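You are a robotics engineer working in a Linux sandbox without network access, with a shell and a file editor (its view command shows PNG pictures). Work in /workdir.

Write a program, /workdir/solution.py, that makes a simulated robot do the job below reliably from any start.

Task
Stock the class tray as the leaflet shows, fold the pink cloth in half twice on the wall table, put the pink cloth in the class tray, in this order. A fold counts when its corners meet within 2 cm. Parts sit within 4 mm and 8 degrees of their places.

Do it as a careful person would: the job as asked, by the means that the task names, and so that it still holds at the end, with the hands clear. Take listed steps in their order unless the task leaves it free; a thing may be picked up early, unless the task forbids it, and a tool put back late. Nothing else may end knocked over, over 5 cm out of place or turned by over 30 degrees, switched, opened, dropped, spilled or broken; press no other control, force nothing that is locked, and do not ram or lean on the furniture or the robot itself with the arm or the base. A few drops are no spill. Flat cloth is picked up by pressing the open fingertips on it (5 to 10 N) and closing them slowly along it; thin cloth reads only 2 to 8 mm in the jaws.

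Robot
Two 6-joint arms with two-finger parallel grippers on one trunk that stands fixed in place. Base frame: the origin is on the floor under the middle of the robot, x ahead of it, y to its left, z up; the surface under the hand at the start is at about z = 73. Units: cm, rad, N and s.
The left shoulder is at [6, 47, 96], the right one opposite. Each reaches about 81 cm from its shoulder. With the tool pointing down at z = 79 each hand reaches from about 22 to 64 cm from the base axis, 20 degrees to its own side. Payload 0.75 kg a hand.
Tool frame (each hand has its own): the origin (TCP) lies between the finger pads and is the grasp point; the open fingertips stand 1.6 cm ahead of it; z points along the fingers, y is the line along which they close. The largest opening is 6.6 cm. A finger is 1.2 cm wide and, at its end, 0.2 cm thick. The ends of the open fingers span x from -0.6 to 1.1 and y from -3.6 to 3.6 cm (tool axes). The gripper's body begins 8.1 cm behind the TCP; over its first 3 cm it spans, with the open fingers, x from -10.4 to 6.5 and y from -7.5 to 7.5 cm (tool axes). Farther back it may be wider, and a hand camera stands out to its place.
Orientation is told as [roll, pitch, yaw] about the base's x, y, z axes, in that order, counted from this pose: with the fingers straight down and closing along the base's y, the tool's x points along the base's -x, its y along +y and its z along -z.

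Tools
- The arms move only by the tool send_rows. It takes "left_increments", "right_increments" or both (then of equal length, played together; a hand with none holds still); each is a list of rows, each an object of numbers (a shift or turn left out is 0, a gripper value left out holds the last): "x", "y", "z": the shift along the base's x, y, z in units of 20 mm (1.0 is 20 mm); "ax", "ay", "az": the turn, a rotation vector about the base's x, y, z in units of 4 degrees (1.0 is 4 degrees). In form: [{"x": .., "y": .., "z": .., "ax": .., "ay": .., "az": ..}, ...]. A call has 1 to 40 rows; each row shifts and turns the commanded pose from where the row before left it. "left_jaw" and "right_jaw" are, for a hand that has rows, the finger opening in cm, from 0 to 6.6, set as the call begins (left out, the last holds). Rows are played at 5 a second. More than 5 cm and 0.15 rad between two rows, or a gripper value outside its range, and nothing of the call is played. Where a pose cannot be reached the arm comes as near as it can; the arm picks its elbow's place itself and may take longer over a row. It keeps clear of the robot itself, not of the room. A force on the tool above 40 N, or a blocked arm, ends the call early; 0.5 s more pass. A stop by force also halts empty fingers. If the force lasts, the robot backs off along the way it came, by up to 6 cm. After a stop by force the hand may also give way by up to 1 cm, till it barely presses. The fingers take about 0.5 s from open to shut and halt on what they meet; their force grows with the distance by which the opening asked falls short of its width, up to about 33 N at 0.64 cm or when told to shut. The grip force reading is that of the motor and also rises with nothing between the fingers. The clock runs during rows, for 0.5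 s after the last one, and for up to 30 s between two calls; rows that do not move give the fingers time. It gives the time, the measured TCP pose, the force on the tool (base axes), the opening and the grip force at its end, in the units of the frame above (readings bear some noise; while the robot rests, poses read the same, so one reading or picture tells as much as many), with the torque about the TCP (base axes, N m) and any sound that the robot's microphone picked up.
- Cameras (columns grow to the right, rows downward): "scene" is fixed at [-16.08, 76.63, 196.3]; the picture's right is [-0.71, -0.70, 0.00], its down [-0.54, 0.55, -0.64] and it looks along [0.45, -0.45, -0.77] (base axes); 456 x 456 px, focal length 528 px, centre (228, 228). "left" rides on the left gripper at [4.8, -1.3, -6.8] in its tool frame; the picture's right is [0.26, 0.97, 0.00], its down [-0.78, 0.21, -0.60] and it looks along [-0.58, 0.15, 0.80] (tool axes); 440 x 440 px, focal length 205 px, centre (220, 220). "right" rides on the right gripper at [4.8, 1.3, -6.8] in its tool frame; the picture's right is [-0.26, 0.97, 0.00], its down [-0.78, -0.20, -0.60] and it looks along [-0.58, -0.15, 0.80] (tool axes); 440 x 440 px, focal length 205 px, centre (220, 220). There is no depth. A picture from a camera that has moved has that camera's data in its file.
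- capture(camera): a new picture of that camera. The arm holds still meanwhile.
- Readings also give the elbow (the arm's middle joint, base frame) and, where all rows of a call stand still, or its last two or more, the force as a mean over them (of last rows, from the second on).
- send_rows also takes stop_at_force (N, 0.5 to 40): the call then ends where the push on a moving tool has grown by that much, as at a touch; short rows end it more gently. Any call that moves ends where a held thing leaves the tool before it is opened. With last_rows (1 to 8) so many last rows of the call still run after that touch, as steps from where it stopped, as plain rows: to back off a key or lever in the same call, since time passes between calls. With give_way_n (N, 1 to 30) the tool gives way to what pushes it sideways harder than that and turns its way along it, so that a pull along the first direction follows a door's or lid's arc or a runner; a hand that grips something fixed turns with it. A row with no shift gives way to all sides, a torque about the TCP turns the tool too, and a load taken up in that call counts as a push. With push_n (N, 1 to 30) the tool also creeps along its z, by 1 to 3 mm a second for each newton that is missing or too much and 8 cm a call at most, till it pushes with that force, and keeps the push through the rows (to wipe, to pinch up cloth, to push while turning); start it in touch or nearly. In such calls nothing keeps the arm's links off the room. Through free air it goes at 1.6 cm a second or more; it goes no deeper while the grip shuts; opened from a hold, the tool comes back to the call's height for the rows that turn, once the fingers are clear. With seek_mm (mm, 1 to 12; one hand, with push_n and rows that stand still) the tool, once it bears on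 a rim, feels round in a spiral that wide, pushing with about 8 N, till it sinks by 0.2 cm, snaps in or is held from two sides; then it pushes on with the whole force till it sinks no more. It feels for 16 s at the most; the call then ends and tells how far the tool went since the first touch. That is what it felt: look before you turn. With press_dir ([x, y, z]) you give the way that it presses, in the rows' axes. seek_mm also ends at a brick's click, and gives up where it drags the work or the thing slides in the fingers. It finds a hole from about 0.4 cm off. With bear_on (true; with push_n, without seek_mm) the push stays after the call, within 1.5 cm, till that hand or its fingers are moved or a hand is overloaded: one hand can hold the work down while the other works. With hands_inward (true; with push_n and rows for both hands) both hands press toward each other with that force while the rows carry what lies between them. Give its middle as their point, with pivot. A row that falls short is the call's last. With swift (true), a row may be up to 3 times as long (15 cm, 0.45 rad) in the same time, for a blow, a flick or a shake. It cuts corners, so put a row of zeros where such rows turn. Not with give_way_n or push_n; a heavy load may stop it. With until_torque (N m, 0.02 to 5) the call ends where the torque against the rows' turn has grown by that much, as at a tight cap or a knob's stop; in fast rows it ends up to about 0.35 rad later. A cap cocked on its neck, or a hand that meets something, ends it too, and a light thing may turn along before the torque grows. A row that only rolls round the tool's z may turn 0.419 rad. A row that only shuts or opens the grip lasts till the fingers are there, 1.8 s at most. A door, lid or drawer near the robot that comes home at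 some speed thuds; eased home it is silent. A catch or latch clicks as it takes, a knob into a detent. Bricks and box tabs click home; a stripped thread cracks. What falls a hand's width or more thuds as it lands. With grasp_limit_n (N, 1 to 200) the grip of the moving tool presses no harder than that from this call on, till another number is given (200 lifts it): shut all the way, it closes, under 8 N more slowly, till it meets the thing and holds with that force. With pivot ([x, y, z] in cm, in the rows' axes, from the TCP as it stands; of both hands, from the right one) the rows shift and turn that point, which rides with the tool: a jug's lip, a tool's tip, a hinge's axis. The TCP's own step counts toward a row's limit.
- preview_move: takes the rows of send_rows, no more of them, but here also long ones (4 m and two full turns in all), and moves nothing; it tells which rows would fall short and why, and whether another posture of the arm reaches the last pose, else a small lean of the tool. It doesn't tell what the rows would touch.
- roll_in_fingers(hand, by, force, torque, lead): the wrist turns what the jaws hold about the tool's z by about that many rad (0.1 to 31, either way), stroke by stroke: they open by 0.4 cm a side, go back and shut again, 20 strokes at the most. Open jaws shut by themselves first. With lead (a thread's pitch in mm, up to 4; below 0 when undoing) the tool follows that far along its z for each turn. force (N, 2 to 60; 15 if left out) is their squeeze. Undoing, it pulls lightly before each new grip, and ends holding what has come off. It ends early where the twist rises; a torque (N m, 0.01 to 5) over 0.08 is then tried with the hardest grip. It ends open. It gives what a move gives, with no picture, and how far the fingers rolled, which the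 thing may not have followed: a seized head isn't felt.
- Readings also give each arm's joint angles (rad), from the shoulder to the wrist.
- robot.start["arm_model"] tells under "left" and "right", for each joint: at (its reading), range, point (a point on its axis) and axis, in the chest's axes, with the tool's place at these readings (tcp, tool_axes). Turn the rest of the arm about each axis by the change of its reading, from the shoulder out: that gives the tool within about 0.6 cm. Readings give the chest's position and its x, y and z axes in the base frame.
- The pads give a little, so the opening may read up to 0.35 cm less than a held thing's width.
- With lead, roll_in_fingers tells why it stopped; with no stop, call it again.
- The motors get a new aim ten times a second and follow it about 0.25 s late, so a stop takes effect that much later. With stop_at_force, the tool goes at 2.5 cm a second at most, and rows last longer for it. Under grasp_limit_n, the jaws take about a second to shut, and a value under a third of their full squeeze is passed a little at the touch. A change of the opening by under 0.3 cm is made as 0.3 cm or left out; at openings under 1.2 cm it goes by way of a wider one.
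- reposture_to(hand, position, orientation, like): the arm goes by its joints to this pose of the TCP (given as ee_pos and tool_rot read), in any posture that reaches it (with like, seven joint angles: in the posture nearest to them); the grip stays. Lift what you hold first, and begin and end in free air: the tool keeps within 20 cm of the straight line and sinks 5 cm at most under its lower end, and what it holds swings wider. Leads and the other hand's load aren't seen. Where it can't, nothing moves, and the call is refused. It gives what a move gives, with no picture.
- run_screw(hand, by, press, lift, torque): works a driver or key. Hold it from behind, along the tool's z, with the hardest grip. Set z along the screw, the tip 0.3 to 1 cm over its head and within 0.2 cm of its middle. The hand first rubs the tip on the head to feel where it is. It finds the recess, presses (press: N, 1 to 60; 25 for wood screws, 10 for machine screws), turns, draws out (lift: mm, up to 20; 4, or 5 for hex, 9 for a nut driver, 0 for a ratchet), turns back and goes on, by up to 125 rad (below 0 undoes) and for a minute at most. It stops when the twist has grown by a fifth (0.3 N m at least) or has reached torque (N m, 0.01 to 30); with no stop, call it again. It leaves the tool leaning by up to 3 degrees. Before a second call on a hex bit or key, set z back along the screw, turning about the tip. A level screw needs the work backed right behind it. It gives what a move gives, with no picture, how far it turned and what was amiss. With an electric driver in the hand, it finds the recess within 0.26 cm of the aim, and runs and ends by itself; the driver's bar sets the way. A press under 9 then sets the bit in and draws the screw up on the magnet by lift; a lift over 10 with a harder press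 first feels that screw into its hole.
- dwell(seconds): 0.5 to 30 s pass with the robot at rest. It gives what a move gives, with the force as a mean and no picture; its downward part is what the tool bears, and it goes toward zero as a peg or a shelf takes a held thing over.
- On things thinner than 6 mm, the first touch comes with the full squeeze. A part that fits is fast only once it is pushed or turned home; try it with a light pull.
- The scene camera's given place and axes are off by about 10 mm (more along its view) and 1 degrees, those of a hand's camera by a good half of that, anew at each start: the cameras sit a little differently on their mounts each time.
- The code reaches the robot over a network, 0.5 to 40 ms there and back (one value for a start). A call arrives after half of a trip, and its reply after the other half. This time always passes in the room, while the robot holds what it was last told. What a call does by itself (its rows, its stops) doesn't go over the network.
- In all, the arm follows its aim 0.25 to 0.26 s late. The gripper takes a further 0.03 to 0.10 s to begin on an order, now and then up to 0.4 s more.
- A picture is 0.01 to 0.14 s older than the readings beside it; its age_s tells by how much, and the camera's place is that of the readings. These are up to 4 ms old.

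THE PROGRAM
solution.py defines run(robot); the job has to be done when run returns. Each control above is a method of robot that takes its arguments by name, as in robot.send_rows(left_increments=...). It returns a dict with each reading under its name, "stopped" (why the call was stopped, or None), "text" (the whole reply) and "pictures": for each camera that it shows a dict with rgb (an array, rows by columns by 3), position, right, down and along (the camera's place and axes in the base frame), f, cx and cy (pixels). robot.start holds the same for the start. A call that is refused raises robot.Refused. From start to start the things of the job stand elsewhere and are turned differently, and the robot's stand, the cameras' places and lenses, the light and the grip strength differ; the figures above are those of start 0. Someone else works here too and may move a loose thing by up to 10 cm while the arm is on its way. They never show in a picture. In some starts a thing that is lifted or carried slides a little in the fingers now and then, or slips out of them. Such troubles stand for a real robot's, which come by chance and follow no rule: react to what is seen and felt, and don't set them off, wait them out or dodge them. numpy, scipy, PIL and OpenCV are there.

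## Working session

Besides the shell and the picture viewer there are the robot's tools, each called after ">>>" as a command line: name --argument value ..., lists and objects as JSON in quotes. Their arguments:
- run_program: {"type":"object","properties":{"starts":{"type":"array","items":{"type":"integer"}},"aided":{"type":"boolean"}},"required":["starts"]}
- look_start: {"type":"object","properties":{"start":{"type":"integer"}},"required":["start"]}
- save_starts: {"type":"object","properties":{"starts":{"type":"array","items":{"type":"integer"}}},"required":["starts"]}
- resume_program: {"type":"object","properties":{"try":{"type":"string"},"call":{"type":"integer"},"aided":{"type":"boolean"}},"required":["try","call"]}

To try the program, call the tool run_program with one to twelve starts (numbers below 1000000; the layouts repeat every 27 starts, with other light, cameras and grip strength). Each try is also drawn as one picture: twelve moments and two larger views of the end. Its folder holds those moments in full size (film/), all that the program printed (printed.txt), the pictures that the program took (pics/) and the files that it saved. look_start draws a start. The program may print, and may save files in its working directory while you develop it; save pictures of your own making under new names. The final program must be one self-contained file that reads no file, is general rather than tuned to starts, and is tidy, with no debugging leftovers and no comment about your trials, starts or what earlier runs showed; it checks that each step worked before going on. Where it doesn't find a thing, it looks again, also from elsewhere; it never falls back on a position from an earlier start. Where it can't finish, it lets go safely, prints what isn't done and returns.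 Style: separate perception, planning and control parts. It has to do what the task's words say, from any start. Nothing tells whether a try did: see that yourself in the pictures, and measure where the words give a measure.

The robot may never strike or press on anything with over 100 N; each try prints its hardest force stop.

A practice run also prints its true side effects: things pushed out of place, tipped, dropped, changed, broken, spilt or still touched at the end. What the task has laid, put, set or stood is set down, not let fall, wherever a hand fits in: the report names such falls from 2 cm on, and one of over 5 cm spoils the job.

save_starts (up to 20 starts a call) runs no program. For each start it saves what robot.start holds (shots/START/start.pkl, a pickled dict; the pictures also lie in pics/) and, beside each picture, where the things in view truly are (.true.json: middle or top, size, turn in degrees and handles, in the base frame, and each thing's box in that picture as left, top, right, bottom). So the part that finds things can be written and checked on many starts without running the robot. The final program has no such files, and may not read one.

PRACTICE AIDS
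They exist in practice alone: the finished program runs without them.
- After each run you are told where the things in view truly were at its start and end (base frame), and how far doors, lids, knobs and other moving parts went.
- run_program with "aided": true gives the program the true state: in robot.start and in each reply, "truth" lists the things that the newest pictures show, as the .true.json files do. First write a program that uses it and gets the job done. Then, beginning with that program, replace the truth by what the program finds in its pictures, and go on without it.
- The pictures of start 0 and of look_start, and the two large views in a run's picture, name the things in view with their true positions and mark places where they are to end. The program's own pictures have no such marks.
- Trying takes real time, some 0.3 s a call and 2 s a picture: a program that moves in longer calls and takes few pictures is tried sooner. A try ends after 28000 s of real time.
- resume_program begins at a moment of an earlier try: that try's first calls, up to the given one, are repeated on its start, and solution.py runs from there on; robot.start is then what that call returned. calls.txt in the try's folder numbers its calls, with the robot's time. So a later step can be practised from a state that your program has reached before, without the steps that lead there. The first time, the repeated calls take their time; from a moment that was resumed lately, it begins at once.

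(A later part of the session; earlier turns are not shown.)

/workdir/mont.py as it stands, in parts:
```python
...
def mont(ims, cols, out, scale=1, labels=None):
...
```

```bash
cd /workdir && grep -E "TROUBLE|FAILED|DONE|PECK|STOP|Error|LOST|SHORT|UNFOLD|^end" runs/056_start6/out.txt | cut -c1-110 | head -70
```

```text
  PECK pot [ 0.08 -0.01 -0.86] IN [-3.7  0.6  3.7]
DONE purple pot 92 105.80 [[[31.7, -15.2, 73.1], [59.4, -14.6, 73.1], [59.6, 17.5, 73.1], [31.8, 18.0, 73.1]]]
  PECK pot [-0.01  0.01 -0.75] IN [-0.2  1.2  4.4]
DONE brown pot 133 162.20 [[[31.7, -15.2, 73.1], [59.4, -14.6, 73.1], [59.6, 17.5, 73.1], [31.8, 18.0, 73.1]]]
  PECK spool [ 0.06 -0.01 -0.94] IN [-3.7 -0.2  3.6]
DONE green spool 171 218.90 [[[45.6, -32.5, 76.6], [59.6, -21.0, 73.1], [49.2, -5.7, 73.1], [33.6, -23.2, 76.0
  PECK spool [ 0.02  0.08 -0.98] IN [-4.8 -2.3  2.9]
DONE white spool 212 277.10 [[[44.8, -32.5, 75.7], [59.6, -21.0, 73.1], [49.5, -5.9, 73.1], [34.0, -23.9, 76.8
  PECK spool [ 0.05 -0.03 -0.83] IN [-1.8 -0.2  4.1]
DONE red spool 251 331.40 [[[44.8, -32.5, 75.7], [59.6, -21.0, 73.1], [49.5, -5.9, 73.1], [34.0, -23.9, 76.8]]
  PECK spool [-0.   -0.01 -0.86] IN [-0.5 -2.2  4.7]
DONE yellow spool 304 398.60 [[[44.7, -32.4, 75.5], [59.6, -21.0, 73.1], [49.3, -6.0, 73.1], [33.8, -26.0, 76.
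  PECK spool [ 0.01 -0.07 -0.83] IN [-1.5  0.9  4.2]
DONE grey spool 348 453.80 [[[44.7, -32.4, 75.5], [59.6, -21.0, 73.1], [49.3, -6.0, 73.1], [33.8, -26.1, 76.2]
  PECK tube [ 0.03  0.02 -0.92] IN [-4.3 -0.9  3.9]
DONE black tube 387 501.00 [[[44.7, -32.4, 75.5], [59.6, -21.0, 73.1], [49.3, -6.0, 73.1], [33.8, -26.1, 76.2]
  PECK tube [-0.25 -0.27 -0.8 ] IN [-1.6 -0.4  3.3]
DONE orange tube 442 592.00 [[[44.5, -32.4, 75.5], [59.5, -21.1, 73.1], [49.3, -6.1, 73.1], [33.7, -26.3, 76.1
  PECK tube [-0.02  0.03 -0.94] IN [-4.9 -2.9  3.1]
DONE cream tube 481 639.30 [[[44.3, -32.4, 75.6], [59.5, -21.1, 73.1], [49.3, -6.1, 73.1], [33.4, -26.3, 75.7]
  PECK tube [-1.52 -0.23  0.15] blocked [-5.3 -3.9 13.5]
  PECK tube [-0.68 -0.15  0.07] blocked [-4.6 -4.  15.8]
  PECK tube [-0.85 -0.11  0.05] blocked [-4.2 -2.8 15. ]
  PECK tube [-0.64 -0.2   0.06] blocked [-3.8 -2.8 14.9]
  PECK tube [-0.75 -0.07  0.07] blocked [-3.7 -2.8 14.4]
  PECK tube [-0.7  -0.38  0.04] blocked [-3.7 -3.2 15.4]
  PECK tube [-0.72 -0.26  0.04] blocked [-4.  -3.6 14.9]
  PECK tube [-0.91 -0.12  0.13] blocked [-4.4 -3.1 15.1]
  PECK tube [-0.24 -0.36  0.05] blocked [-7.6 -3.9 17.7]
  PECK tube [-0.68 -0.1   0.12] blocked [-3.9 -2.8 14.4]
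  PECK tube [-0.77 -0.15  0.17] blocked [-4.4 -3.6 14.5]
  PECK tube [-0.89 -0.15  0.05] blocked [-4.  -2.9 16.8]
  PECK tube [-0.18 -0.52 -0.14] blocked [-6.5 -2.  15. ]
  PECK tube [-0.27 -0.27 -0.1 ] blocked [-6.9 -1.8 15.6]
  PECK tube [-0.51 -0.34 -0.11] blocked [-3.2 -4.4 12.9]
  PECK tube [-0.58 -0.1  -0.07] blocked [-3.6 -4.2 13.6]
  PECK tube [-0.48 -0.47 -0.12] blocked [-7.7 -1.7 15.4]
  PECK tube [-0.32 -0.08 -0.1 ] blocked [-4.  -3.2 14.2]
  PECK tube [-1.31 -0.26  0.11] blocked [-3.3 -2.3 13.3]
  PECK tube [-0.69 -0.21  0.08] blocked [-3.9 -2.9 15.4]
  PECK tube [-0.95 -0.39  0.1 ] blocked [-4.6 -3.4 15.9]
  PECK tube [-0.68 -0.17  0.09] blocked [-4.5 -4.5 15.5]
  PECK tube [-1.48 -0.09  0.13] blocked [-0.7 -2.2 13.2]
  PECK tube [-0.83 -0.39  0.06] blocked [-3.9 -4.1 15.6]
  PECK tube [-0.74 -0.15  0.13] blocked [-4.7 -3.5 14.6]
  PECK tube [-0.95 -0.19  0.13] blocked [-4.1 -3.1 14.4]
  PECK tube [-0.42 -0.16  0.16] blocked [-4.2 -3.5 15.2]
  PECK tube [-0.73 -0.13 -0.01] blocked [-3.4 -3.5 15.7]
  PECK tube [-0.71 -0.07 -0.12] blocked [-4.4 -4.9 16.2]
  PECK tube [-0.83 -0.29 -0.13] blocked [-5.2 -4.2 13.9]
  PECK tube [-0.48 -0.14 -0.1 ] blocked [-3.7 -3.5 14. ]
  PECK tube [-0.74  0.05 -0.07] blocked [-5.  -4.3 12.4]
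  PECK tube [-0.61 -0.45 -0.11] blocked [-4.1 -3.7 15.2]
  PECK tube [-0.31 -0.55 -0.11] blocked [-6.3 -1.7 15.7]
  PECK tube [-0.9  -0.07 -0.06] blocked [-4.6 -4.6 14. ]
  PECK tube [-0.36 -0.17 -0.1 ] blocked [-4.9 -4.2 14.5]
  PECK tube [-0.61 -0.08 -0.12] blocked [-4.7 -3.1 14.7]
  PECK tube [-0.57 -0.17 -0.07] blocked [-3.9 -4.  14. ]
  PECK tube [-0.75 -0.14 -0.08] blocked [-5.3 -3.8 13.3]
  PECK tube [-0.18 -0.47 -0.14] blocked [-4.5 -2.4 15.4]
  PECK tube [-0.39 -0.33 -0.13] blocked [-6.8 -2.3 15.9]
  PECK tube [-0.34 -0.6  -0.14] blocked [-7.4 -1.7 15.5]
  PECK tube [-0.61 -0.27 -0.12] blocked [-3.4 -3.9 13.4]
  PECK tube [-0.6  -0.53 -0.13] blocked [-4.4 -1.7 16.7]
  PECK tube [-0.35 -0.11 -0.08] blocked [-4.6 -4.3 13.7]
  PECK tube [-0.6  -0.06 -0.09] blocked [-4.9 -3.8 12.9]
  PECK tube [-0.65 -0.06 -0.07] blocked [-3.4 -4.3 13.3]
  PECK tube [-0.88 -0.08 -0.07] blocked [-4.8 -3.7 14.9]
  PECK tube [-0.53 -0.17 -0.1 ] blocked [-3.8 -3.3 13.9]
  PECK tube [-0.43 -0.2  -0.1 ] blocked [-7.7 -2.  15.4]
```

```bash
cd /workdir && cat exp/common.py exp/cl.py exp/cl2.py exp/h.py
```

```text
import pickle,os,time
np.set_printoptions(precision=2,suppress=True,linewidth=170)
LOG=[];OUT=open('out.txt','w')
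def say(*a): print(*a,file=OUT,flush=True)
class Rec:
    def __init__(s,robot): s.r=robot; s.start=robot.start; s.Refused=robot.Refused; s.last=robot.start; s.truth=robot.start.get('truth'); s.tag=''; s.n=0
    def __getattr__(s,name):
        def call(**k):
            r=getattr(s.r,name)(**k); s.n+=1
            if name=='capture':
                (c,p),=r['pictures'].items(); s.truth=r.get('truth')
                LOG.append(dict(p,cam=c,tag=s.tag,n=s.n,truth=s.truth,state={k:v for k,v in s.last.items() if k not in('pictures','truth','text')}))
            else:
                s.last=r
                if r.get('stopped'): say('STOP',s.n,r['stopped'][:200])
            return r
        return call
def save(**k): pickle.dump(dict(caps=LOG,**k),open('log.pkl','wb'))
def lookpose(arm,x,y,z,daz=0,lean=0,roll=0):
    az=bearing(np.array([x,y,0])-arm.kinematics.shoulder)
    return Pose([x,y,z],tool_axes(az+radians(daz),radians(lean),radians(roll)))
def park(a): a.move(Pose([32,-45*a.kinematics.sign,98],tool_axes(0)),step=4)
def calibrate(robot):
    L,R=Arm(robot,'left'),Arm(robot,'right');cs=[]
    for a in(L,R): a.jump(Pose([32,-45*a.kinematics.sign,100],tool_axes(0)))
    robot.tag='cloth'
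    for a in(L,R):
        s=a.kinematics.sign;P=[];T=[];Q=[]
        for x,y,z,daz,lean,roll in [(32,-14,100,0,0,-20),(36,-4,102,0,10,-55),(42,2,100,0,25,-20),(45,0,96,-35,25,35),(40,-8,90,30,10,-70),(38,-12,90,0,-10,20),(28,-20,88,0,25,0)]:
            a.move(lookpose(a,x,y*s,z,daz*s,lean,roll*s)); P.append(a.picture());T.append(a.read);Q.append(a.q)
        park(a)
        a.camera.find_mount(P,T,a.width)
        a.camera.gains=table_gains([a.camera.view(p,q,a.offsets,a.width) for p,q in zip(P,Q)])
        a.offsets,c,sp=find_offsets(a.camera,[a.camera.view(p,q,a.offsets,a.width) for p,q in zip(P,Q)]);cs.append(c)
    k=min(range(4),key=lambda k:norm(np.roll(cs[1],k,0)-cs[0]));cs[1]=np.roll(cs[1],k,0)
    w=waist_offsets([L.kinematics.shoulder,R.kinematics.shoulder],cs)
    for i,a in enumerate((L,R)):
        a.offsets[0]=w[i]*a.kinematics.sign; cs[i]=a.kinematics.shoulder+(cs[i]-a.kinematics.shoulder)@rot_z(w[i]).T
    c=(cs[0]+cs[1])/2; m=c.mean(0)
    c=np.array([c[np.argmax((c-m)@[sx,sy,0])] for sx,sy in((-1,1),(-1,-1),(1,-1),(1,1))])
    say('offs',np.degrees(L.offsets),np.degrees(R.offsets),'corners',c[:,:2].ravel(),tcloth(robot))
    return L,R,c
def tcloth(robot):
    t=[t for t in robot.truth or [] if t['name']=='pink cloth']
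    return (np.array(t[0]['own_corners']).ravel(),t[0]['top_z'],t[0]['lies_open']) if t else None
def scene(robot,tag):
    robot.tag=tag; robot.capture(camera='scene'); say(tag,robot.n,tcloth(robot))
def startno(robot):
    for i in range(31):
        s=pickle.load(open(f'/workdir/shots/{i}/start.pkl','rb'))
        if norm(np.array(s['left_ee_pos'])-robot.start['left_ee_pos'])<.3 and norm(np.array(s['right_ee_pos'])-robot.start['right_ee_pos'])<.3: return i
    return -1
def reachpose(a,p,least=0):
    az=bearing(p-a.kinematics.shoulder)
    for lean in range(least,70,2):
        P=Pose(p,tool_axes(az,radians(lean)))
        if a.kinematics.reaches(P,2): return P
def tcloth(robot):
    t=[t for t in robot.truth or [] if t['name']=='pink cloth']
    if not t: return None
    c=np.array(t[0]['own_corners']);return ' | '.join(' '.join(map(str,p)) for p in c)+f" top {t[0]['top_z']} open {t[0]['lies_open']} spread {norm(c[:,None]-c,axis=2).max():.1f}"
TIP=np.array([0.29,0,1.6])
def tippose(p,R): return Pose(p-R@TIP,R)
def fitpose(a,p,head,least=0,roll=0,spare=1.5):
    rad=bearing(p-a.kinematics.shoulder);best=None
    for off in range(0,50,5):
        h=head+np.sign(wrap(rad-head))*min(radians(off),abs(wrap(rad-head)))
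        for lean in range(least,52,3):
            Rt=tool_axes(h,radians(lean),roll)
            if all(a.kinematics.reaches(tippose(p+UP*z,Rt),spare) for z in(0,16)):
                c=off+.5*lean
                if best is None or c<best[0]: best=(c,Rt,off,lean)
                break
    if best is None: say('no pose',a.side,p);return tool_axes(rad,.8,roll)
    return best[1]
def both(arms,rows,jaw=None,**k):
    for a in arms:
        k[a.side+'_increments']=[{}]*rows
        if jaw is not None: k[a.side+'_jaw']=jaw
    r=arms[0].robot.send_rows(**k)
    for a in arms:a.take(r)
def glide(arms,goals,step=1.5):
    n=max(max(2,ceil(a.pose.gap(g)[0]/step),ceil(a.pose.gap(g)[1]/.08)) for a,g in zip(arms,goals))
    return move_together(arms,[[a.pose.toward(g,s) for s in np.arange(1,n+1)/n] for a,g in zip(arms,goals)])
def pinch(arms,poses,w,force=6):
    robot=arms[0].robot
    for a,P in zip(arms,poses): a.move(P.shifted(UP*2),jaw=w);a.move(P.shifted(UP*.5),step=1)
    both(arms,3,push_n=force,press_dir=[0,0,-1]);say('pressed',[(a.pose.p-P.p,a.force[2]) for a,P in zip(arms,poses)])
    both(arms,10,0,push_n=force,press_dir=[0,0,-1],grasp_limit_n=6);both(arms,2,0,grasp_limit_n=200)
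    say('shut',[(a.pose.p-P.p,a.width,a.reply[a.side+'_gripper_force']) for a,P in zip(arms,poses)])
    for a in arms:a.look()
    glide(arms,[a.pose.shifted(UP*3) for a in arms],1)
    for a in arms:a.guess_aim()
    say('lift',[(a.width,a.reply[a.side+'_gripper_force']) for a in arms])
def holdpose(a,p,head,way,tilt):
    T=rot(np.cross(UP,way)*tilt)
    for lean in range(0,55,3):
        P=tippose(p,T@tool_axes(head,radians(lean)))
        if a.kinematics.reaches(P,1.5): return P
    say('no pose',a.side,p);return P
def setup(robot,ol,orr):
    L,R=Arm(robot,'left'),Arm(robot,'right');L.offsets=np.radians(ol);R.offsets=np.radians(orr)
    return L,R
def raw(robot,cam): robot.capture(camera=cam)
def own(robot):
    robot.capture(camera='scene');return np.array([t for t in robot.truth if t['name']=='pink cloth'][0]['own_corners'])
def tr_(robot,name,key):
    no=robot.no%27
    import json,glob
    for f in sorted(glob.glob(f'/workdir/shots/{no}/pics/*.true.json')):
        for t in json.load(open(f))['things']:
            if t['name']==name and key in t: return t
def level(arms,force):
    for k in range(2):
        rows={}
        for a in arms:
            t=a.pose.R[2,1];ax=unit(a.pose.R[:,0]*[1,1,0]);v=-np.sign(np.cross(ax,a.pose.R[:,1])[2])*ax*np.clip(2*t,-.03,.03)*(abs(t)>.002)/ROW_TURN
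            rows[a.side+'_increments']=[dict(ax=v[0],ay=v[1]),{},{}]
        r=arms[0].robot.send_rows(**rows,push_n=force,press_dir=[0,0,-1])
        for a in arms:a.take(r)
        say(' level',[(round(degrees(a.pose.R[2,1]),2),a.force[2].item()) for a in arms])
def pinch(arms,poses,w,force=6):
    robot=arms[0].robot
    for a,P in zip(arms,poses): a.move(P.shifted(UP*2),jaw=w);a.move(P.shifted(UP*.4),step=1)
    both(arms,3,push_n=force,press_dir=[0,0,-1]);say('pressed',[(a.pose.p-P.p,a.force[2].item(),round(degrees(a.pose.R[2,1]),1)) for a,P in zip(arms,poses)])
    level(arms,force)
    both(arms,14,0,push_n=force,press_dir=[0,0,-1],grasp_limit_n=6);both(arms,2,0,grasp_limit_n=200)
    say('shut',[(a.pose.p-P.p,a.width,a.reply[a.side+'_gripper_force']) for a,P in zip(arms,poses)])
    glide(arms,[a.pose.shifted(UP*4) for a in arms],1)
    for a in arms:a.guess_aim();a.look()
    say('lift',[(a.width,a.reply[a.side+'_gripper_force']) for a in arms],tcloth(robot))
def lay(arms,length,end,way,heads,tilt,drag=3,top_ok=1.5):
    robot=arms[0].robot
    glide(arms,[a.pose.shifted(UP*(73+length+top_ok+1.5-a.pose(TIP)[2])) for a in arms])
    A=[holdpose(a,e-way*(length+drag)+UP*(length+3),h,way,0) for a,e,h in zip(arms,end,heads)]
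    B=[holdpose(a,e+UP*1.3,h,way,tilt) for a,e,h in zip(arms,end,heads)]
    glide(arms,A);both(arms,4)
    paths=[]
    for e,Pa,Pb in zip(end,A,B):
        path=[]
        for s in np.linspace(0,1,25)[1:]:
            d=s*(length+drag);z=np.interp(d,[0,1.5,4.5,length+drag],[length+1.5,length-1.2,length-2.8,1.3])
            path.append(tippose(e-way*(length+drag-d)+UP*z,Pa.toward(Pb,s).R))
        paths.append(path)
    move_together(arms,paths)
    if norm(arms[0].pose.p-paths[0][-1].p)>2: say(arms[0].reply['text'][:400])
    both(arms,3,2.5)
    glide(arms,[a.pose.shifted(way*3.5+UP*.3) for a in arms],1);glide(arms,[a.pose.shifted(UP*8) for a in arms],2);scene(robot,'laid')
def held(a,p,head,lean,tilt=0,spare=1.3):
    """tilt: about the heading axis; yields toward the shoulder where needed"""
    def mk(l,t): return tippose(p,rot(heading(head)*t)@tool_axes(head,l))
    x=np.array([lean,tilt],float);k=a.kinematics
    for i in range(200):
        r=k.wrist_range(mk(*x))
        if r<60.55-spare: break
        g=np.array([k.wrist_range(mk(*(x+e*.01)))-r for e in np.eye(2)])*[.25,1]
        x-=unit(g)*.01
    P=mk(*x)
    if not k.reaches(P,spare-.1): say('no pose',a.side,p,np.degrees(x),k.inverse(P))
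    a.lt=np.degrees(x)
    return P
def leanfor(a,g,head,least=0):
    sg=np.sign(heading(head)@(g-a.kinematics.shoulder))
    for lean in np.arange(least,60,2)*sg:
        if a.kinematics.reaches(tippose(g,tool_axes(head,radians(lean))),2): break
    return radians(lean)
def halve(robot,arms,gs,heads,leans,length,mid,way,turn=0,f=6,lim=6,tilt=30,tag='',stretch=0,rise=0,keep=False):
    poses=[tippose(g,tool_axes(h,l)) for g,h,l in zip(gs,heads,leans)]
    say(tag,'leans',np.degrees(leans),np.array(gs)[:,:2].ravel())
    for a,P in zip(arms,poses): a.jump(P.shifted([0,-a.kinematics.sign*20,12]))
    for a in arms:a.jaws(6.6,1)
    glide(arms,[P.shifted(UP*4) for P in poses],2.5)
    grab(arms,poses,f,lim)
    for a in arms:a.guess_aim(0)
    glide(arms,[a.pose.shifted(UP*3) for a in arms],1);glide(arms,[P.shifted(UP*5) for P in poses],1)
    say([a.width for a in arms],[a.pose(TIP) for a in arms])
    c0=(gs[0]+gs[1])/2;half=(gs[0]-gs[1])/2*[1,1,0];half+=unit(half)*stretch/2
    sweep=6+(length-2.9)/.8;top=mid-way*sweep+UP*(length+2);c1=c0+UP*(length+3)
    def pose(i,c,s,t):
        h=heads[i]+turn*s;sg=np.sign(np.cross(heading(h),-UP)@-way)
        return held(arms[i],c+UP*rise*i*s+(1-2*i)*rot_z(turn*s)@half,h,leans[i]*(1-s*(turn!=0)),t*sg*(1-keep*i))
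    def run_(keys): 
        paths=[[pose(i,*k) for k in keys] for i in (0,1)]
        ok=move_together(arms,paths)
        for a,p in zip(arms,paths):
            if norm(a.pose.p-p[-1].p)>1.5: say('short',a.side,a.pose.p-p[-1].p,a.reply['text'][-300:].replace('\n',' ')[:100]);raise Trouble()
        say('  lt',[a.lt for a in arms],[a.pose.p-p[-1].p for a,p in zip(arms,paths)])
    run_([(c0+UP*z,0,0) for z in np.linspace(6,length+3,8)])
    n=max(8,int(abs(turn)/.045),int(norm(top-c1)/1.2))
    run_([(c1+(top-c1)*s,s,0) for s in (1-np.cos(np.linspace(0,pi,n)))/2]);both(arms,4)
    run_([(mid-way*sweep*(1-s)+UP*np.interp(s*sweep,[0,6,sweep],[length+.8,length-1.6,1.3]),1,s*radians(tilt)) for s in np.linspace(0,1,25)])
    arms=arms[:1] if keep else arms;both(arms,3,2.5)
    glide(arms,[a.pose.shifted(way*3.5+UP*.3) for a in arms],1);glide(arms,[a.pose.shifted(UP*8) for a in arms],2);scene(robot,'laid'+tag)

def reachy(a,p,A,spare=1.5,local=None):
    """axes A, leaning away from the shoulder as far as needed"""
    ax=np.cross(heading(bearing(p-a.kinematics.shoulder)),UP)
    for l in np.radians(np.arange(0,70,1.)):
        B=rot(ax*l)@A;P=Pose(p-B@(TIP if local is None else local),B)
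        if a.kinematics.wrist_range(P)<60.55-spare and a.kinematics.inverse(P)[1]<1.17: break
    return P
def fm(c): return ' | '.join(' '.join(f'{v:.1f}' for v in p) for p in c)+f" spread {norm(c[:,None]-c,axis=2).max():.1f}"
def keyed(keys,n):
    keys=np.array(keys,float);s=np.linspace(0,len(keys)-1,n+1)[1:]
    return np.array([np.interp(s,np.arange(len(keys)),k) for k in keys.T]).T
```

```bash
cd /workdir && cat exp/p8.py exp/p20.py exp/fold5.py; sed -n 1,110p src/e_room.py
```

```text
OFFS={}
def resumed(robot):
    import re,glob
    best=None
    txt=open(glob.glob(os.getcwd().rsplit('/',1)[0]+'/'+SRC+'_'+os.getcwd().split('_')[-1]+'/out.txt')[0]).read()
    m=re.findall(r'\[([^\]]*)\]',txt[txt.index('offs'):])
    return setup(robot,*[[float(v) for v in x.split()] for x in m[:2]])
def press(arms,force):
    robot=arms[0].robot
    both(arms,4,push_n=force,press_dir=[0,0,-1])
    for k in range(2):
        rows={}
        for a in arms:
            t=a.pose.R[2,1];ax=unit(a.pose.R[:,0]*[1,1,0]);v=-np.sign(np.cross(ax,a.pose.R[:,1])[2])*ax*np.clip(2*t,-.03,.03)*(abs(t)>.002)/ROW_TURN
            rows[a.side+'_increments']=[dict(ax=v[0],ay=v[1]),{},{}]
        r=robot.send_rows(**rows,push_n=force,press_dir=[0,0,-1])
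        for a in arms:a.take(r)
def grab(arms,poses,force,limit,w=6.6):
    for a,P in zip(arms,poses): a.move(P.shifted(UP*3),jaw=w);a.move(P.shifted(UP*.4),step=1)
    press(arms,force);fz=[a.force[2].item() for a in arms]
    both(arms,12,0,push_n=force,press_dir=[0,0,-1],grasp_limit_n=limit);w1=[a.width for a in arms];both(arms,3,0,grasp_limit_n=200)
    say('grab',fz,w1,[a.width for a in arms],[a.pose.p-P.p for a,P in zip(arms,poses)],[round(degrees(a.pose.R[2,1]),1) for a in arms])
def run(robot):
    robot=Rec(robot)
    try: go(robot)
    except Exception:
        import traceback;say(traceback.format_exc()[-700:])
SRC='044'
def go(robot):
    no=int(os.getcwd().split('start')[-1]);robot.no=no%27
    tt=tr_(robot,'class tray','centre');robot.rim=rim=tt['centre'][1]+11.5+8*abs(sin(radians(tt['yaw']+90)));edge=tr_(robot,'wall table','top')['top'][0]-22.85
    if robot.start['t']>5: L,R=resumed(robot)
    else:
        L,R,c=calibrate(robot);NL,NR,FR,FL=c;yaw=bearing(FL+FR-NL-NR);ex=heading(yaw);ey=np.cross(UP,ex)
        gs=[(NL+FL)/2-ey*2.2,(NR+FR)/2+ey*2.2];hs=[yaw-pi/2,yaw-pi/2]
        halve(robot,(L,R),gs,hs,[leanfor(a,g,h) for a,g,h in zip((L,R),gs,hs)],10.85,np.array([max(edge,31.5)+4,rim+3.5+16.7,73.1]),-heading(0),-yaw,tilt=35,stretch=-.5,keep=True,rise=.7)
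        say('resume',robot.n)
    swing(robot,L,R)
def swing(robot,L,R):
    c=own(robot);S=Pose(np.r_[((c[0]+c[3])/2)[:2],73]);loc=lambda:S.local(own(robot));say('laid',fm(S.local(c)),S.local(R.pose(TIP)))
    def LP(p,lean,r,yaw=0): return reachy(L,S(p),tool_axes(radians(yaw-90),radians(lean),pi-radians(r)),1.3)
    L.jump(LP([-6,8,10],65,0));L.jaws(6.6,1)
    def RP(x,y,z,h,t,lean): return reachy(R,S([x,y,z]),rot([radians(lean),0,0])@rot([0,-radians(t),0])@tool_axes(radians(h)))
    p0=S.local(R.pose(TIP))
    R.move(*[RP(*k) for k in keyed([(*p0,-90,0,0),(-8,-30,7,-90,0,0),(-4,-27,12,-60,0,0),(-2,-21,16,0,0,10),(-3,-14,18,50,0,20)],24)],step=3);raw(robot,'left');say('apex',fm(loc()),robot.n)
    R.move(*[RP(*k) for k in keyed([(-3,-14,18,50,0,20),(-7,-9,19,90,0,35)],7)],step=3);R.jaws(0,4);raw(robot,'left');raw(robot,'right');c=loc();say('hang',fm(c),S.local(R.pose(TIP)),robot.n)
    g=c[1:3].mean(0);top=S.local(R.pose(TIP));g=g+unit(top-g)*2.0;g[1]=c[1:3,1].min()-2.3
    lean=65
    L.move(LP(g+[0,6,2.5],lean,0));raw(robot,'left');L.move(LP(g,lean,0),step=1);raw(robot,'left');L.jaws(0,6);raw(robot,'left');say('grip',L.width,S.local(L.pose(TIP)),fm(loc()),robot.n)
    w=norm(g-top)-.3;xo=-2.0;n=14
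    kl=keyed([(*g,lean,0),(*((g+[xo,-10,13])/2+[1.5,0,-1]),60,45),(xo,-10,13,55,90)],n)
    pl=[LP(k[:3],k[3],k[4]) for k in kl];pr=[]
    for k,a in zip(kl,np.linspace(0,1,n+1)[1:]):
        d=unit(top-g);d=unit(d*cos(a*pi/2)+np.array([-1,0,0])*sin(a*pi/2));pr.append(RP(*(k[:3]+d*w),90,20*a,35+10*a))
    def go2(pl,pr):
        move_together((L,R),(pl,pr));say('  err',L.pose.p-pl[-1].p,R.pose.p-pr[-1].p)
        if max(norm(L.pose.p-pl[-1].p),norm(R.pose.p-pr[-1].p))>1.5: say(L.reply['text'][:300])
    go2(pl,pr);raw(robot,'left');c=loc();say('spread',fm(c),S.local(L.pose(TIP)),robot.n)
    off=c[1:3].mean(0)-S.local(L.pose(TIP));e=(c[0]+c[3])/2;goal=np.array([e[0]-off[0],e[1]-2.3,1.2])
    kl=keyed([(xo,-10,13),(goal[0],goal[1]-4,9),(goal[0],goal[1]-1,4.5),goal],14)
    go2([LP(k,55-5*a,90) for k,a in zip(kl,np.linspace(0,1,14))],[RP(*(k+[-w,0,1.2*a]),90,20,45) for k,a in zip(kl,np.linspace(0,1,14))]);raw(robot,'left');say('down',fm(loc()),S.local(L.pose(TIP)),robot.n)
    R.jaws(2.5,3);R.move(R.pose.shifted([-3.5,0,1]),step=1);R.move(R.pose.shifted([0,-10,10]));say('right off',fm(loc()))
    L.jaws(1.5,3);L.move(L.pose.shifted([0,3.5,0]),step=1);L.move(L.pose.shifted([0,2,8]));raw(robot,'left');say('done',fm(loc()))
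def tilted(head,tilt): return rot(heading(head)*tilt)@tool_axes(head)
def at(p,R,local): return Pose(p-R@np.array(local),R)
def run(robot):
    robot=Rec(robot)
    try: go(robot)
    finally: save()
def go(robot):
    robot.no=no=startno(robot);say(no)
    L,R,c=calibrate(robot);arms=(L,R)
    NL,NR,FR,FL=c;yaw=bearing(FL+FR-NL-NR);ex=heading(yaw);ey=np.cross(UP,ex);w,f=6.6,5
    poses=[]
    for a,s in((L,1),(R,-1)):
        g=((NL+FL)/2 if s>0 else (NR+FR)/2)-s*ey*2.5
        P=holdpose(a,g,yaw-s*pi/2,ex,0)
        a.move(P.shifted(UP*10));poses.append(P)
    pinch(arms,poses,w,f)
    tt=tr_(robot,'class tray','centre');ty=wrap(2*radians(tt['yaw']+90))/2;ex=heading(ty);ey=np.cross(UP,ex);tc=np.array(tt['centre'])*[1,1,0]+UP*73
    cu=-5.75 if abs(tt['yaw']+90)<45 else 5.75
    over={0:1.6,1:1.2,3:1.6,4:1.6,7:1.2,23:1.6,25:1.4}.get(no,1.4)
    un=max(cu-10.5,(min(NL[0],NR[0])+3-tc[0]))
    span=norm((L.pose(TIP)-R.pose(TIP))[:2])-.2
    mid=tc+ex*(un+10.6)+ey*(11-over+16.3)+UP*.1;ends=[mid+ey*span/2,mid-ey*span/2+UP*2]
    lay(arms,13.85-w/2+.5,ends,ex,[ty-pi/2,ty+pi/2],0)
    c=own(robot);e=(c[1]+c[2])/2;u=(e-tc)@ex+6.3;say('edge v',(c[1:3]-tc)@ey,'u',u,un,robot.n);ve=(e-tc)@ey
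    L.move(lookpose(L,tc[0]+u-14,tc[1]+40,92,0,10,40),jaw=6.6)
    T=tilted(ty,radians(45));low=[0.29,-3.3,1.6]
    P=lambda v,z:at(tc+ex*u+ey*v+UP*z,T,low)
    R.move(P(ve-2,9),jaw=6.6);R.move(P(ve-2,2.5));R.move(P(ve-2,.7),step=1);raw(robot,'right');say('low',R.pose(low)-tc,R.force)
    R.move(P(10.4,.65),step=.6);raw(robot,'right');say('in',R.pose(low)-tc,R.force,tcloth(robot))
    R.move(P(10.4,2.9),step=.8);raw(robot,'right');R.move(P(ve+2.2,3),step=.6)
    tip=R.pose(low)
    for w in (4.5,2.5,1.2,0):
        R.move(at(tip,T,[0.29,-w/2,1.6]),jaw=w,step=1)
    ws=[R.jaws(0,1) for k in range(4)];say('shut',ws,R.reply['right_gripper_force'],robot.n)
    Q=lambda v,z,t:at(tc+ex*u+ey*v+UP*z,tilted(ty,radians(t)),TIP)
    R.move(Q(12.5,6,45),step=1.2);raw(robot,'right');R.move(Q(11,9,45),Q(11.5,13,40),step=1.2);raw(robot,'right');raw(robot,'left');c=own(robot);say('apex',R.width,tcloth(robot),robot.n)
    if abs(c[1,2]-c[2,2])>5: return
    a=(c[0]+c[3])/2;av=(a-tc)@ey;u=(a-tc)@ex+6.3
    for t in range(40,60,3):
        if R.kinematics.reaches(Q(av-1,2,t),1.0): break
    say('left end',av,u,'tilt',t)
    R.move(Q(av-16,13,t),Q(av-12,11,t),Q(av-7,6,t),step=1.2)
    R.move(Q(av-4.5,2,t),step=1);raw(robot,'left');say('down',tcloth(robot),robot.n)
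    tip=R.pose(TIP);T=R.pose.R
    for w in (1.5,3):R.move(at(tip,T,[0.29,-w/2,1.6]),jaw=w,step=1)
    R.move(R.pose.shifted(ey*3.5-UP*.3),step=1);R.move(R.pose.shifted(UP*8-ey*1));raw(robot,'left');c=own(robot);say('done',robot.n,tcloth(robot))
    m=c.mean(0);sv=(m-tc)@ey-15.9;u=(m-tc)@ex+6.3;T=tilted(ty,radians(35));say('spine',sv)
    if sv<16.3: return
    R.move(P(sv-1.2,7),jaw=6.6);R.move(P(sv-1.2,.15),step=1);raw(robot,'right');say('low',R.pose(low)-tc,R.force)
    R.move(P(sv+2.2,.1),step=.6);raw(robot,'right');say('in',R.pose(low)-tc,R.force,tcloth(robot))
    tip=R.pose(low)+UP*.5
    for w in (4.5,2.5,1.2,0):
        R.move(at(tip,T,[0.29,-w/2,1.6]),jaw=w,step=1)
    R.jaws(0,3);say('shut',R.width,R.reply['right_gripper_force'])
    R.move(Q(sv+1,5.5,45),step=1.2);u=cu;R.move(Q(4,6,45),Q(-6.5,5.5,45),step=1.5);raw(robot,'right');say('over',tcloth(robot))
    R.move(Q(-6,2,40),step=1);tip=R.pose(TIP);T=R.pose.R
    for w in (1.5,3):R.move(at(tip,T,[0.29,-w/2,1.6]),jaw=w,step=1)
    R.move(R.pose.shifted(-ey*3.5+UP*2.5),step=1);R.move(lookpose(R,tc[0]+cu-10,tc[1],92,0,15,-20),jaw=6.6);raw(robot,'right');scene(robot,'end');say('tray',tc,ty)
# ======================================================================================
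# Perception: table, board, leaflet and tray
# ======================================================================================

TABLE_DEPTH, TABLE_WIDTH = 47.5, 100.0
BOARD_TOP, LEAFLET_WIDTH = 0.6, 42.0


def find_table(views):
    """The near right and far left corners of the table top, from its front, back and left edges."""
    top = TopView(views, (18, 8), (90, 76), TABLE_Z)
    steps = [abs(np.gradient(top.tones, axis=axis)).sum(2) * (cv2.erode(top.count.astype(np.uint8), None) > 0)
             for axis in (0, 1)]
    depth = round(TABLE_DEPTH / top.CELL)
    lines = np.sqrt(np.percentile(steps[0][:, :170], 35, axis=1))
    front = np.argmax(lines[:-depth] + lines[depth:])
    left = 130 + np.argmax(np.percentile(steps[1][front:front + depth, 130:], 15, axis=0))
    corner = top.points[front, left]
    return corner - [0, TABLE_WIDTH, 0], corner + [TABLE_DEPTH, 0, 0]


def find_rectangle(top, mask, size, yaws):
    """The pose of a rectangle that covers most of the mask, and the share of it that does."""
    best = (0.0, None)
    half = int(hypot(*size) / 2 / top.CELL) + 1
    cells = np.stack(np.meshgrid(*[np.arange(-half, half + 1) * top.CELL] * 2, indexing="ij"), -1)
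    for yaw in yaws:
        kernel = (abs(cells @ rot_z(yaw)[:2, :2]) < np.array(size) / 2).all(2).astype(np.float32)
        cover = cv2.filter2D(mask.astype(np.float32), -1, kernel / kernel.sum(), borderType=cv2.BORDER_CONSTANT)
        if cover.max() > best[0]:
            middle = top.points[cover > cover.max() - 0.002].mean(0)
            best = (cover.max(), Pose([middle[0], middle[1], TABLE_Z], rot_z(yaw)))
    return best[::-1]


class Board:
    """The wooden board with four rings at one end."""

    SIZE = (31.0, 19.0)
    RINGS = np.array([(11.6, v, 0.0) for v in (-6.9, -2.3, 2.3, 6.9)])

    def __init__(self, pose):
        self.pose = pose

    def solids(self):
        length, width = np.array(self.SIZE) / 2
        return ([Box(self.pose, (-length, -width, -2), (length, width, BOARD_TOP))]
                + [Cylinder(ring, UP, 1.6, 0, 2.2) for ring in self.pose(self.RINGS)])


def find_board(views, low, high):
    top = TopView(views, low + [0, TABLE_WIDTH / 2, 0], high, TABLE_Z + BOARD_TOP)
    wood = (top.tones[..., 1] > 0.1) & (top.tones[..., 1] < 0.5) & (top.tones[..., 2] < -0.2)
    pose, cover = find_rectangle(top, wood, Board.SIZE, np.radians(np.arange(-20, 21, 1.5)))
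    if cover < 0.5:
        return None
    ends = [pose, pose.turned(pi * UP)]
    holes = [np.concatenate([view.sample(view.project(end(Board.RINGS + 2.0 * UP))).mean(1) for view in views]) for end in ends]
    return Board(ends[np.argmin(np.median(holes, 1))])


def find_leaflet(views, low, high):
    """A box round the leaning leaflet, from the line where its warm white sheet meets the table."""
    top = TopView(views, (high[0] - 22, low[1]), high, TABLE_Z)
    bright, red, blue = np.moveaxis(top.tones, -1, 0)
    paper = np.where((abs(red - 0.05) < 0.1) & (abs(blue) < 0.1) & (top.count > 0), bright + 3 * red, -9)
    foot = np.clip((np.roll(paper, -3, 0) - bright - 3 * np.clip(red, 0, 0.02)) / 0.2, 0, 1)
    foot[-20:] = 0
    pose, cover = find_rectangle(top, foot, (0.5, LEAFLET_WIDTH), np.radians(np.arange(-10, 10.1, 0.5)))
    if cover < 0.3:
        return None
    half = LEAFLET_WIDTH / 2 + 1.0
    return Box(Pose(pose.p, pose.R @ rot_y(radians(15))), (-0.4, -half, 0), (12, half, 32))


class Tray:
    """The class tray; its axes are: toward the rack, left, up."""

    LENGTH, WIDTH, FLOOR, RIM = 17.5, 11.45, 0.5, 2.05
    DIVIDER = (5.48, 6.11, 2.22)
    PEGS, PEG_RADIUS, PEG_TOP = np.array([(13.54, 7.8, 0.0), (13.54, -7.8, 0.0)]), 0.41, 6.47
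    CUPS = ([(np.array([14.03, v, 0]), 1.33, 1.72, 1.83) for v in (2.19, -2.19)]
            + [(np.array([8.26, v, 0]), 0.82, 1.21, 2.76) for v in (6.9, 2.3, -2.3, -6.9)])
    BRIGHT, BLUE, WOOD, ANY = range(4)

    def __init__(self, pose, fit=0.0):
        self.pose, self.fit = pose, fit

    def solids(self):
        u, v, pose = self.LENGTH, self.WIDTH, self.pose
        return ([Box(pose, (-u, -v, -2), (u, v, self.FLOOR)),
                 Box(pose, (self.DIVIDER[0], -v, 0), (self.DIVIDER[1], v, self.DIVIDER[2]))]
                + [Box(pose, (-u, side - 0.25, 0), (u, side + 0.25, self.RIM)) for side in (0.25 - v, v - 0.25)]
                + [Box(pose, (end - 0.25, -v, 0), (end + 0.25, v, self.RIM)) for end in (0.25 - u, u - 0.25)]
                + [Cylinder(pose(peg), pose.R[:, 2], self.PEG_RADIUS, 0, self.PEG_TOP) for peg in self.PEGS]
                + [Cylinder(pose(cup), pose.R[:, 2], outer, 0, top, inner) for cup, inner, outer, top in self.CUPS])

    def edges(self, eye, stock):
        """Visible edge points of tray and stock in the tray's frame: tangents, and which measure rises toward which side."""
        edges = []

        def add(points, tangents, toward, facing, measure):
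            shown = (unit(eye - points) * facing).sum(1) > 0.1
            edges.append([np.broadcast_to(c, points.shape)[shown] for c in (points, tangents, toward)]
                         + [np.full(shown.sum(), measure)])

        def wall(normal, distance, half, top, outer):
            along = np.cross(UP, normal)
            line = distance * normal + np.arange(0.4 - half, half, 0.8)[:, None] * along
            add(line + top * UP, along, -normal, normal, self.BRIGHT)
```

```bash
cd /workdir && for k in 0 7 13; do grep -E "^end" runs/056_start6/out.txt; cat runs/044_start$k/out.txt | cut -c1-220 | tail -12; done; ls runs/044_start0/pics | grep png | tail -24 | tr '\n' ' '; grep -h "^room" runs/05[26]*/out.txt | cut -c1-60
```

```text
end 2100 1963.70 3793.10 184.18
laid 56 47.8 19.6 73.1 | 46.9 -14.2 73.1 | 47.5 -14.0 73.1 | 48.1 19.2 73.1 top 76.7 open 0.48 spread 33.8
resume 56
laid -0.2 0.2 0.1 | -1.1 -33.6 0.1 | -0.5 -33.4 0.1 | 0.1 -0.2 0.1 spread 33.8 [-10.6  -30.46   2.24]
apex -0.5 -0.1 0.1 | 2.9 -11.2 8.9 | 2.0 -11.9 8.8 | -0.1 -0.5 0.1 spread 14.9 62
hang -0.5 -0.1 0.1 | -5.8 -1.4 11.3 | -5.8 -2.4 11.0 | -0.1 -0.5 0.1 spread 12.6 [-6.94 -9.07 19.31] 67
grip 0.19 [-5.73 -4.81 12.55] -0.5 -0.1 0.1 | -5.1 -1.7 11.3 | -6.2 -2.5 10.9 | -0.1 -0.5 0.1 spread 12.6 74
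  err [ 0.11  0.08 -0.07] [-0.2   0.06 -0.66]
spread -0.5 -0.1 0.1 | 0.5 -8.4 14.6 | 0.6 -8.7 13.6 | -0.1 -0.5 0.1 spread 16.7 [-1.89 -9.92 12.93] 77
  err [-0.07  0.06 -0.11] [0.07 0.08 0.01]
down -0.5 -0.1 0.1 | -0.6 -1.4 3.1 | -0.5 -0.9 1.3 | 0.0 -0.5 0.1 spread 3.3 [-2.8  -2.54  1.09] 80
right off -0.5 -0.1 0.1 | -0.4 -1.2 3.0 | -0.2 -0.9 1.3 | 0.0 -0.5 0.1 spread 3.1
done -0.5 0.7 0.1 | -0.2 1.2 0.7 | -0.2 0.8 0.4 | 0.0 0.3 0.1 spread 1.1
end 2100 1963.70 3793.10 184.18
laid 56 46.0 22.4 73.1 | 45.6 -11.6 73.1 | 45.8 -11.3 73.1 | 46.1 22.0 73.1 top 76.6 open 0.47 spread 34.0
resume 56
laid -0.0 0.2 0.1 | -0.4 -33.8 0.1 | -0.2 -33.5 0.1 | 0.1 -0.2 0.1 spread 34.0 [-10.61 -31.06   2.28]
apex -0.0 0.2 0.1 | 2.6 -10.6 8.3 | 1.5 -12.0 8.1 | 0.1 -0.2 0.1 spread 14.7 62
hang -0.0 0.2 0.1 | -7.4 -2.3 9.2 | -6.6 -3.5 8.9 | 0.1 -0.2 0.1 spread 12.0 [-7.17 -9.25 18.08] 67
grip 0.18 [-6.97 -5.81 10.59] -0.0 0.2 0.1 | -6.9 -2.0 9.1 | -7.8 -3.9 8.5 | 0.2 -0.2 0.1 spread 12.1 74
  err [ 0.01  0.02 -0.1 ] [0.   0.19 0.93]
spread -0.0 0.2 0.1 | 0.2 -7.7 14.7 | -0.0 -8.5 12.4 | 0.2 -0.2 0.1 spread 16.6 [-1.99 -9.98 12.89] 77
  err [ 0.08  0.1  -0.01] [0.04 0.01 0.63]
down -0.0 0.2 0.1 | 0.2 0.0 3.1 | 0.1 -0.9 1.0 | 0.2 -0.2 0.1 spread 3.0 [-1.91 -2.2   1.19] 80
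right off -0.0 0.2 0.1 | 0.2 0.0 3.1 | 0.2 -0.9 1.0 | 0.2 -0.2 0.1 spread 3.0
done -0.1 0.7 0.1 | 0.2 1.3 0.4 | 0.2 -0.5 0.4 | 0.1 0.4 0.1 spread 1.8
end 2100 1963.70 3793.10 184.18
laid 56 46.5 14.0 73.1 | 45.3 -19.9 73.1 | 45.4 -19.6 73.1 | 46.6 13.6 73.1 top 76.6 open 0.47 spread 33.9
resume 56
laid -0.0 0.2 0.1 | -1.2 -33.7 0.1 | -1.1 -33.4 0.1 | 0.1 -0.2 0.1 spread 33.9 [-11.03 -30.99   2.19]
apex -0.2 0.1 0.1 | 2.2 -12.5 8.0 | 1.2 -12.8 8.2 | -0.1 -0.3 0.1 spread 15.3 62
hang -0.2 0.1 0.1 | -5.0 -2.7 9.5 | -5.8 -1.4 10.6 | -0.1 -0.3 0.1 spread 12.0 [-7.   -9.23 18.72] 67
grip 0.2 [-5.52 -5.11 11.51] -0.2 0.1 0.1 | -4.9 -2.8 9.7 | -5.4 -1.5 10.7 | -0.1 -0.3 0.1 spread 11.9 74
  err [0.07 0.08 0.03] [0.1  0.07 0.21]
spread -0.2 0.1 0.1 | 0.5 -8.9 13.8 | 0.4 -7.2 14.2 | -0.1 -0.3 0.1 spread 16.4 [-1.93 -9.92 13.03] 77
  err [-0.11 -0.19  0.25] [-0.12 -0.07  0.17]
down -0.2 0.1 0.1 | -0.2 -1.7 2.2 | -0.4 0.1 2.7 | -0.1 -0.2 0.1 spread 2.8 [-2.64 -2.59  1.46] 80
right off -0.2 0.1 0.1 | -0.1 -1.7 2.1 | -0.2 0.1 2.7 | -0.0 -0.2 0.1 spread 2.7
done -0.5 3.7 0.1 | 0.1 3.2 0.5 | -0.5 4.6 0.1 | -0.4 3.4 0.1 spread 1.6
025_right.png 027_right.png 030_right.png 032_right.png 035_right.png 037_right.png 068_scene.png 069_scene.png 074_left.png 075_scene.png 078_left.png 079_right.png 080_scene.png 082_left.png 084_left.png 087_left.png 088_scene.png 090_left.png 091_scene.png 093_left.png 094_scene.png 098_scene.png 102_left.png 103_scene.png room 62 [ 32.  -45.2  73. ] 0.95 11 [-0.42 -0.07  0.03  1.52
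room 60 [ 31.8 -45.2  73. ] 0.96 11 [ 0.84 -0.32  0.39 -1.83
room 60 [ 26.8 -39.6  73. ] 0.95 11 [-0.14 -0.32  0.16 -0.69
room 60 [ 27.  -45.2  73. ] 0.95 11 [ 1.04  0.31 -0.14 -3.03
room 60 [ 27. -50.  73.] 0.96 11 [ 0.66  0.6  -0.64 -2.47  1
room 60 [ 27.8 -40.4  73. ] 0.81 11 [ 1.3   0.16 -0.4  -1.79
room 56 [ 32.  -45.2  73. ] 0.95 11 [-0.37 -0.1   0.06  1.54
room 56 [ 31.6 -44.8  73. ] 0.95 11 [ 0.75 -0.52  0.64 -1.93
room 56 [ 26.8 -39.6  73. ] 0.94 11 [-0.06 -0.34  0.18 -0.74
room 56 [ 27. -50.  73.] 0.94 11 [ 0.69  0.58 -0.65 -2.44  1
```

```bash
cd /workdir && cat mont.py; python - <<'E'
import glob,cv2
from mont import mont
ims=[];L=[]
for k in (0,7,13):
    fs=sorted(glob.glob(f'runs/044_start{k}/pics/*_left.png')+glob.glob(f'runs/044_start{k}/pics/*_right.png'))[-8:]
    for f in fs[1:]:
        ims.append(cv2.resize(cv2.imread(f),(270,270),interpolation=cv2.INTER_AREA));L.append(f.split('/')[-1][:-4])
mont(ims,7,'v/m.png',1,L)
E
```

```text
import sys, cv2, numpy as np
def mont(ims, cols, out, scale=1, labels=None):
    ims=[cv2.resize(i,None,fx=scale,fy=scale,interpolation=cv2.INTER_CUBIC) if scale!=1 else i.copy() for i in ims]
    h=max(i.shape[0] for i in ims); w=max(i.shape[1] for i in ims)
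    rows=(len(ims)+cols-1)//cols
    M=np.zeros((rows*h,cols*w,3),np.uint8)
    for k,i in enumerate(ims):
        if labels: cv2.putText(i,str(labels[k]),(3,16),0,0.55,(0,255,255),2)
        M[(k//cols)*h:(k//cols)*h+i.shape[0],(k%cols)*w:(k%cols)*w+i.shape[1]]=i
    cv2.imwrite(out,M)
```

View /workdir/v/m.png

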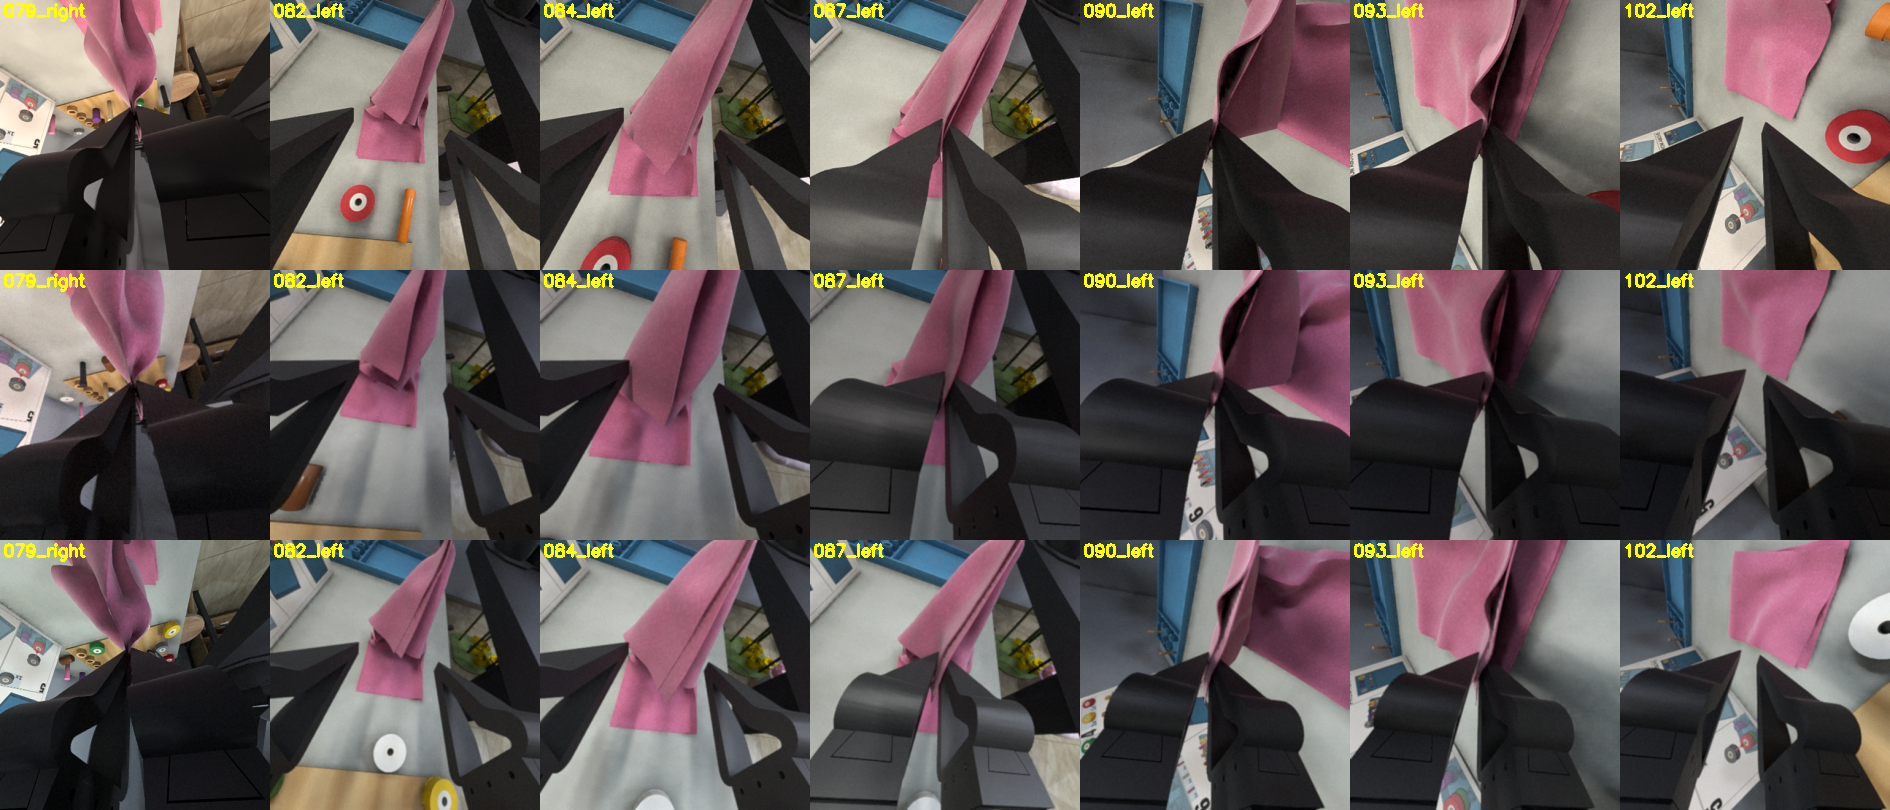

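```bash
cd /workdir && grep -n "def flat_spots" -B1 -A22 src/*.py | cut -d- -f3- ; cat build.py; sed -n 75,168p src/b_view.py | grep -n "def \|class "
```

```text
src/e_room.py:186:def flat_spots(views, corners):
    """Points well inside the open cloth, each with a measure of how creased the cloth is round it."""
    top = TopView(views, corners.min(0), corners.max(0), CLOTH_Z)
    bright = top.tones[..., 0]
    creases = abs(cv2.GaussianBlur(bright, (0, 0), 2) - cv2.GaussianBlur(bright, (0, 0), 8))
    creases = cv2.blur(creases, (25, 25))[::5, ::5].ravel()
    points = top.points[::5, ::5].reshape(-1, 3)
    inside = inset(points, corners) > 3.5
    return points[inside], creases[inside]


import sys,glob
parts=sorted(glob.glob('/workdir/src/[a-w]_*.py'))
txt=''.join(open(p).read() for p in parts)
open('/workdir/lib.py','w').write(txt)
for e in sys.argv[1:]: txt+=open(e).read()
open('/workdir/solution.py','w').write(txt.rstrip()+'\n')

# undefined-name check
import symtable, builtins
_src=open('solution.py').read();_t=symtable.symtable(_src,'solution.py','exec')
_def={s.get_name() for s in _t.get_symbols() if s.is_assigned() or s.is_imported() or s.is_namespace()}|set(dir(builtins))
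_used=set()
def _walk(t):
    for s in t.get_symbols():
        if s.is_referenced() and (s.is_global() or t is _t):
            _used.add(s.get_name())
            if s.get_name() not in _def: print('UNDEFINED',s.get_name(),'in',t.get_name())
    for c in t.get_children(): _walk(c)
_walk(_t)
if '-u' in sys.argv or len(sys.argv)==1: print('unused:',sorted(_def-set(dir(builtins))-_used))
1:def rises(profiles):
5:def peaks(scores, spread=None):
15:def robust_step(slopes, misses, weights, scale, stiffness, pull):
24:def chroma(rgb):
30:class HandCamera:
35:    def __init__(self, kinematics):
41:    def tip_corners(side, width):
46:    def finger_edges(self, width):
56:    def find_mount(self, pictures, tools, width):
76:    def view(self, picture, q, offsets, width):
90:    def place(self, view, offsets):
```

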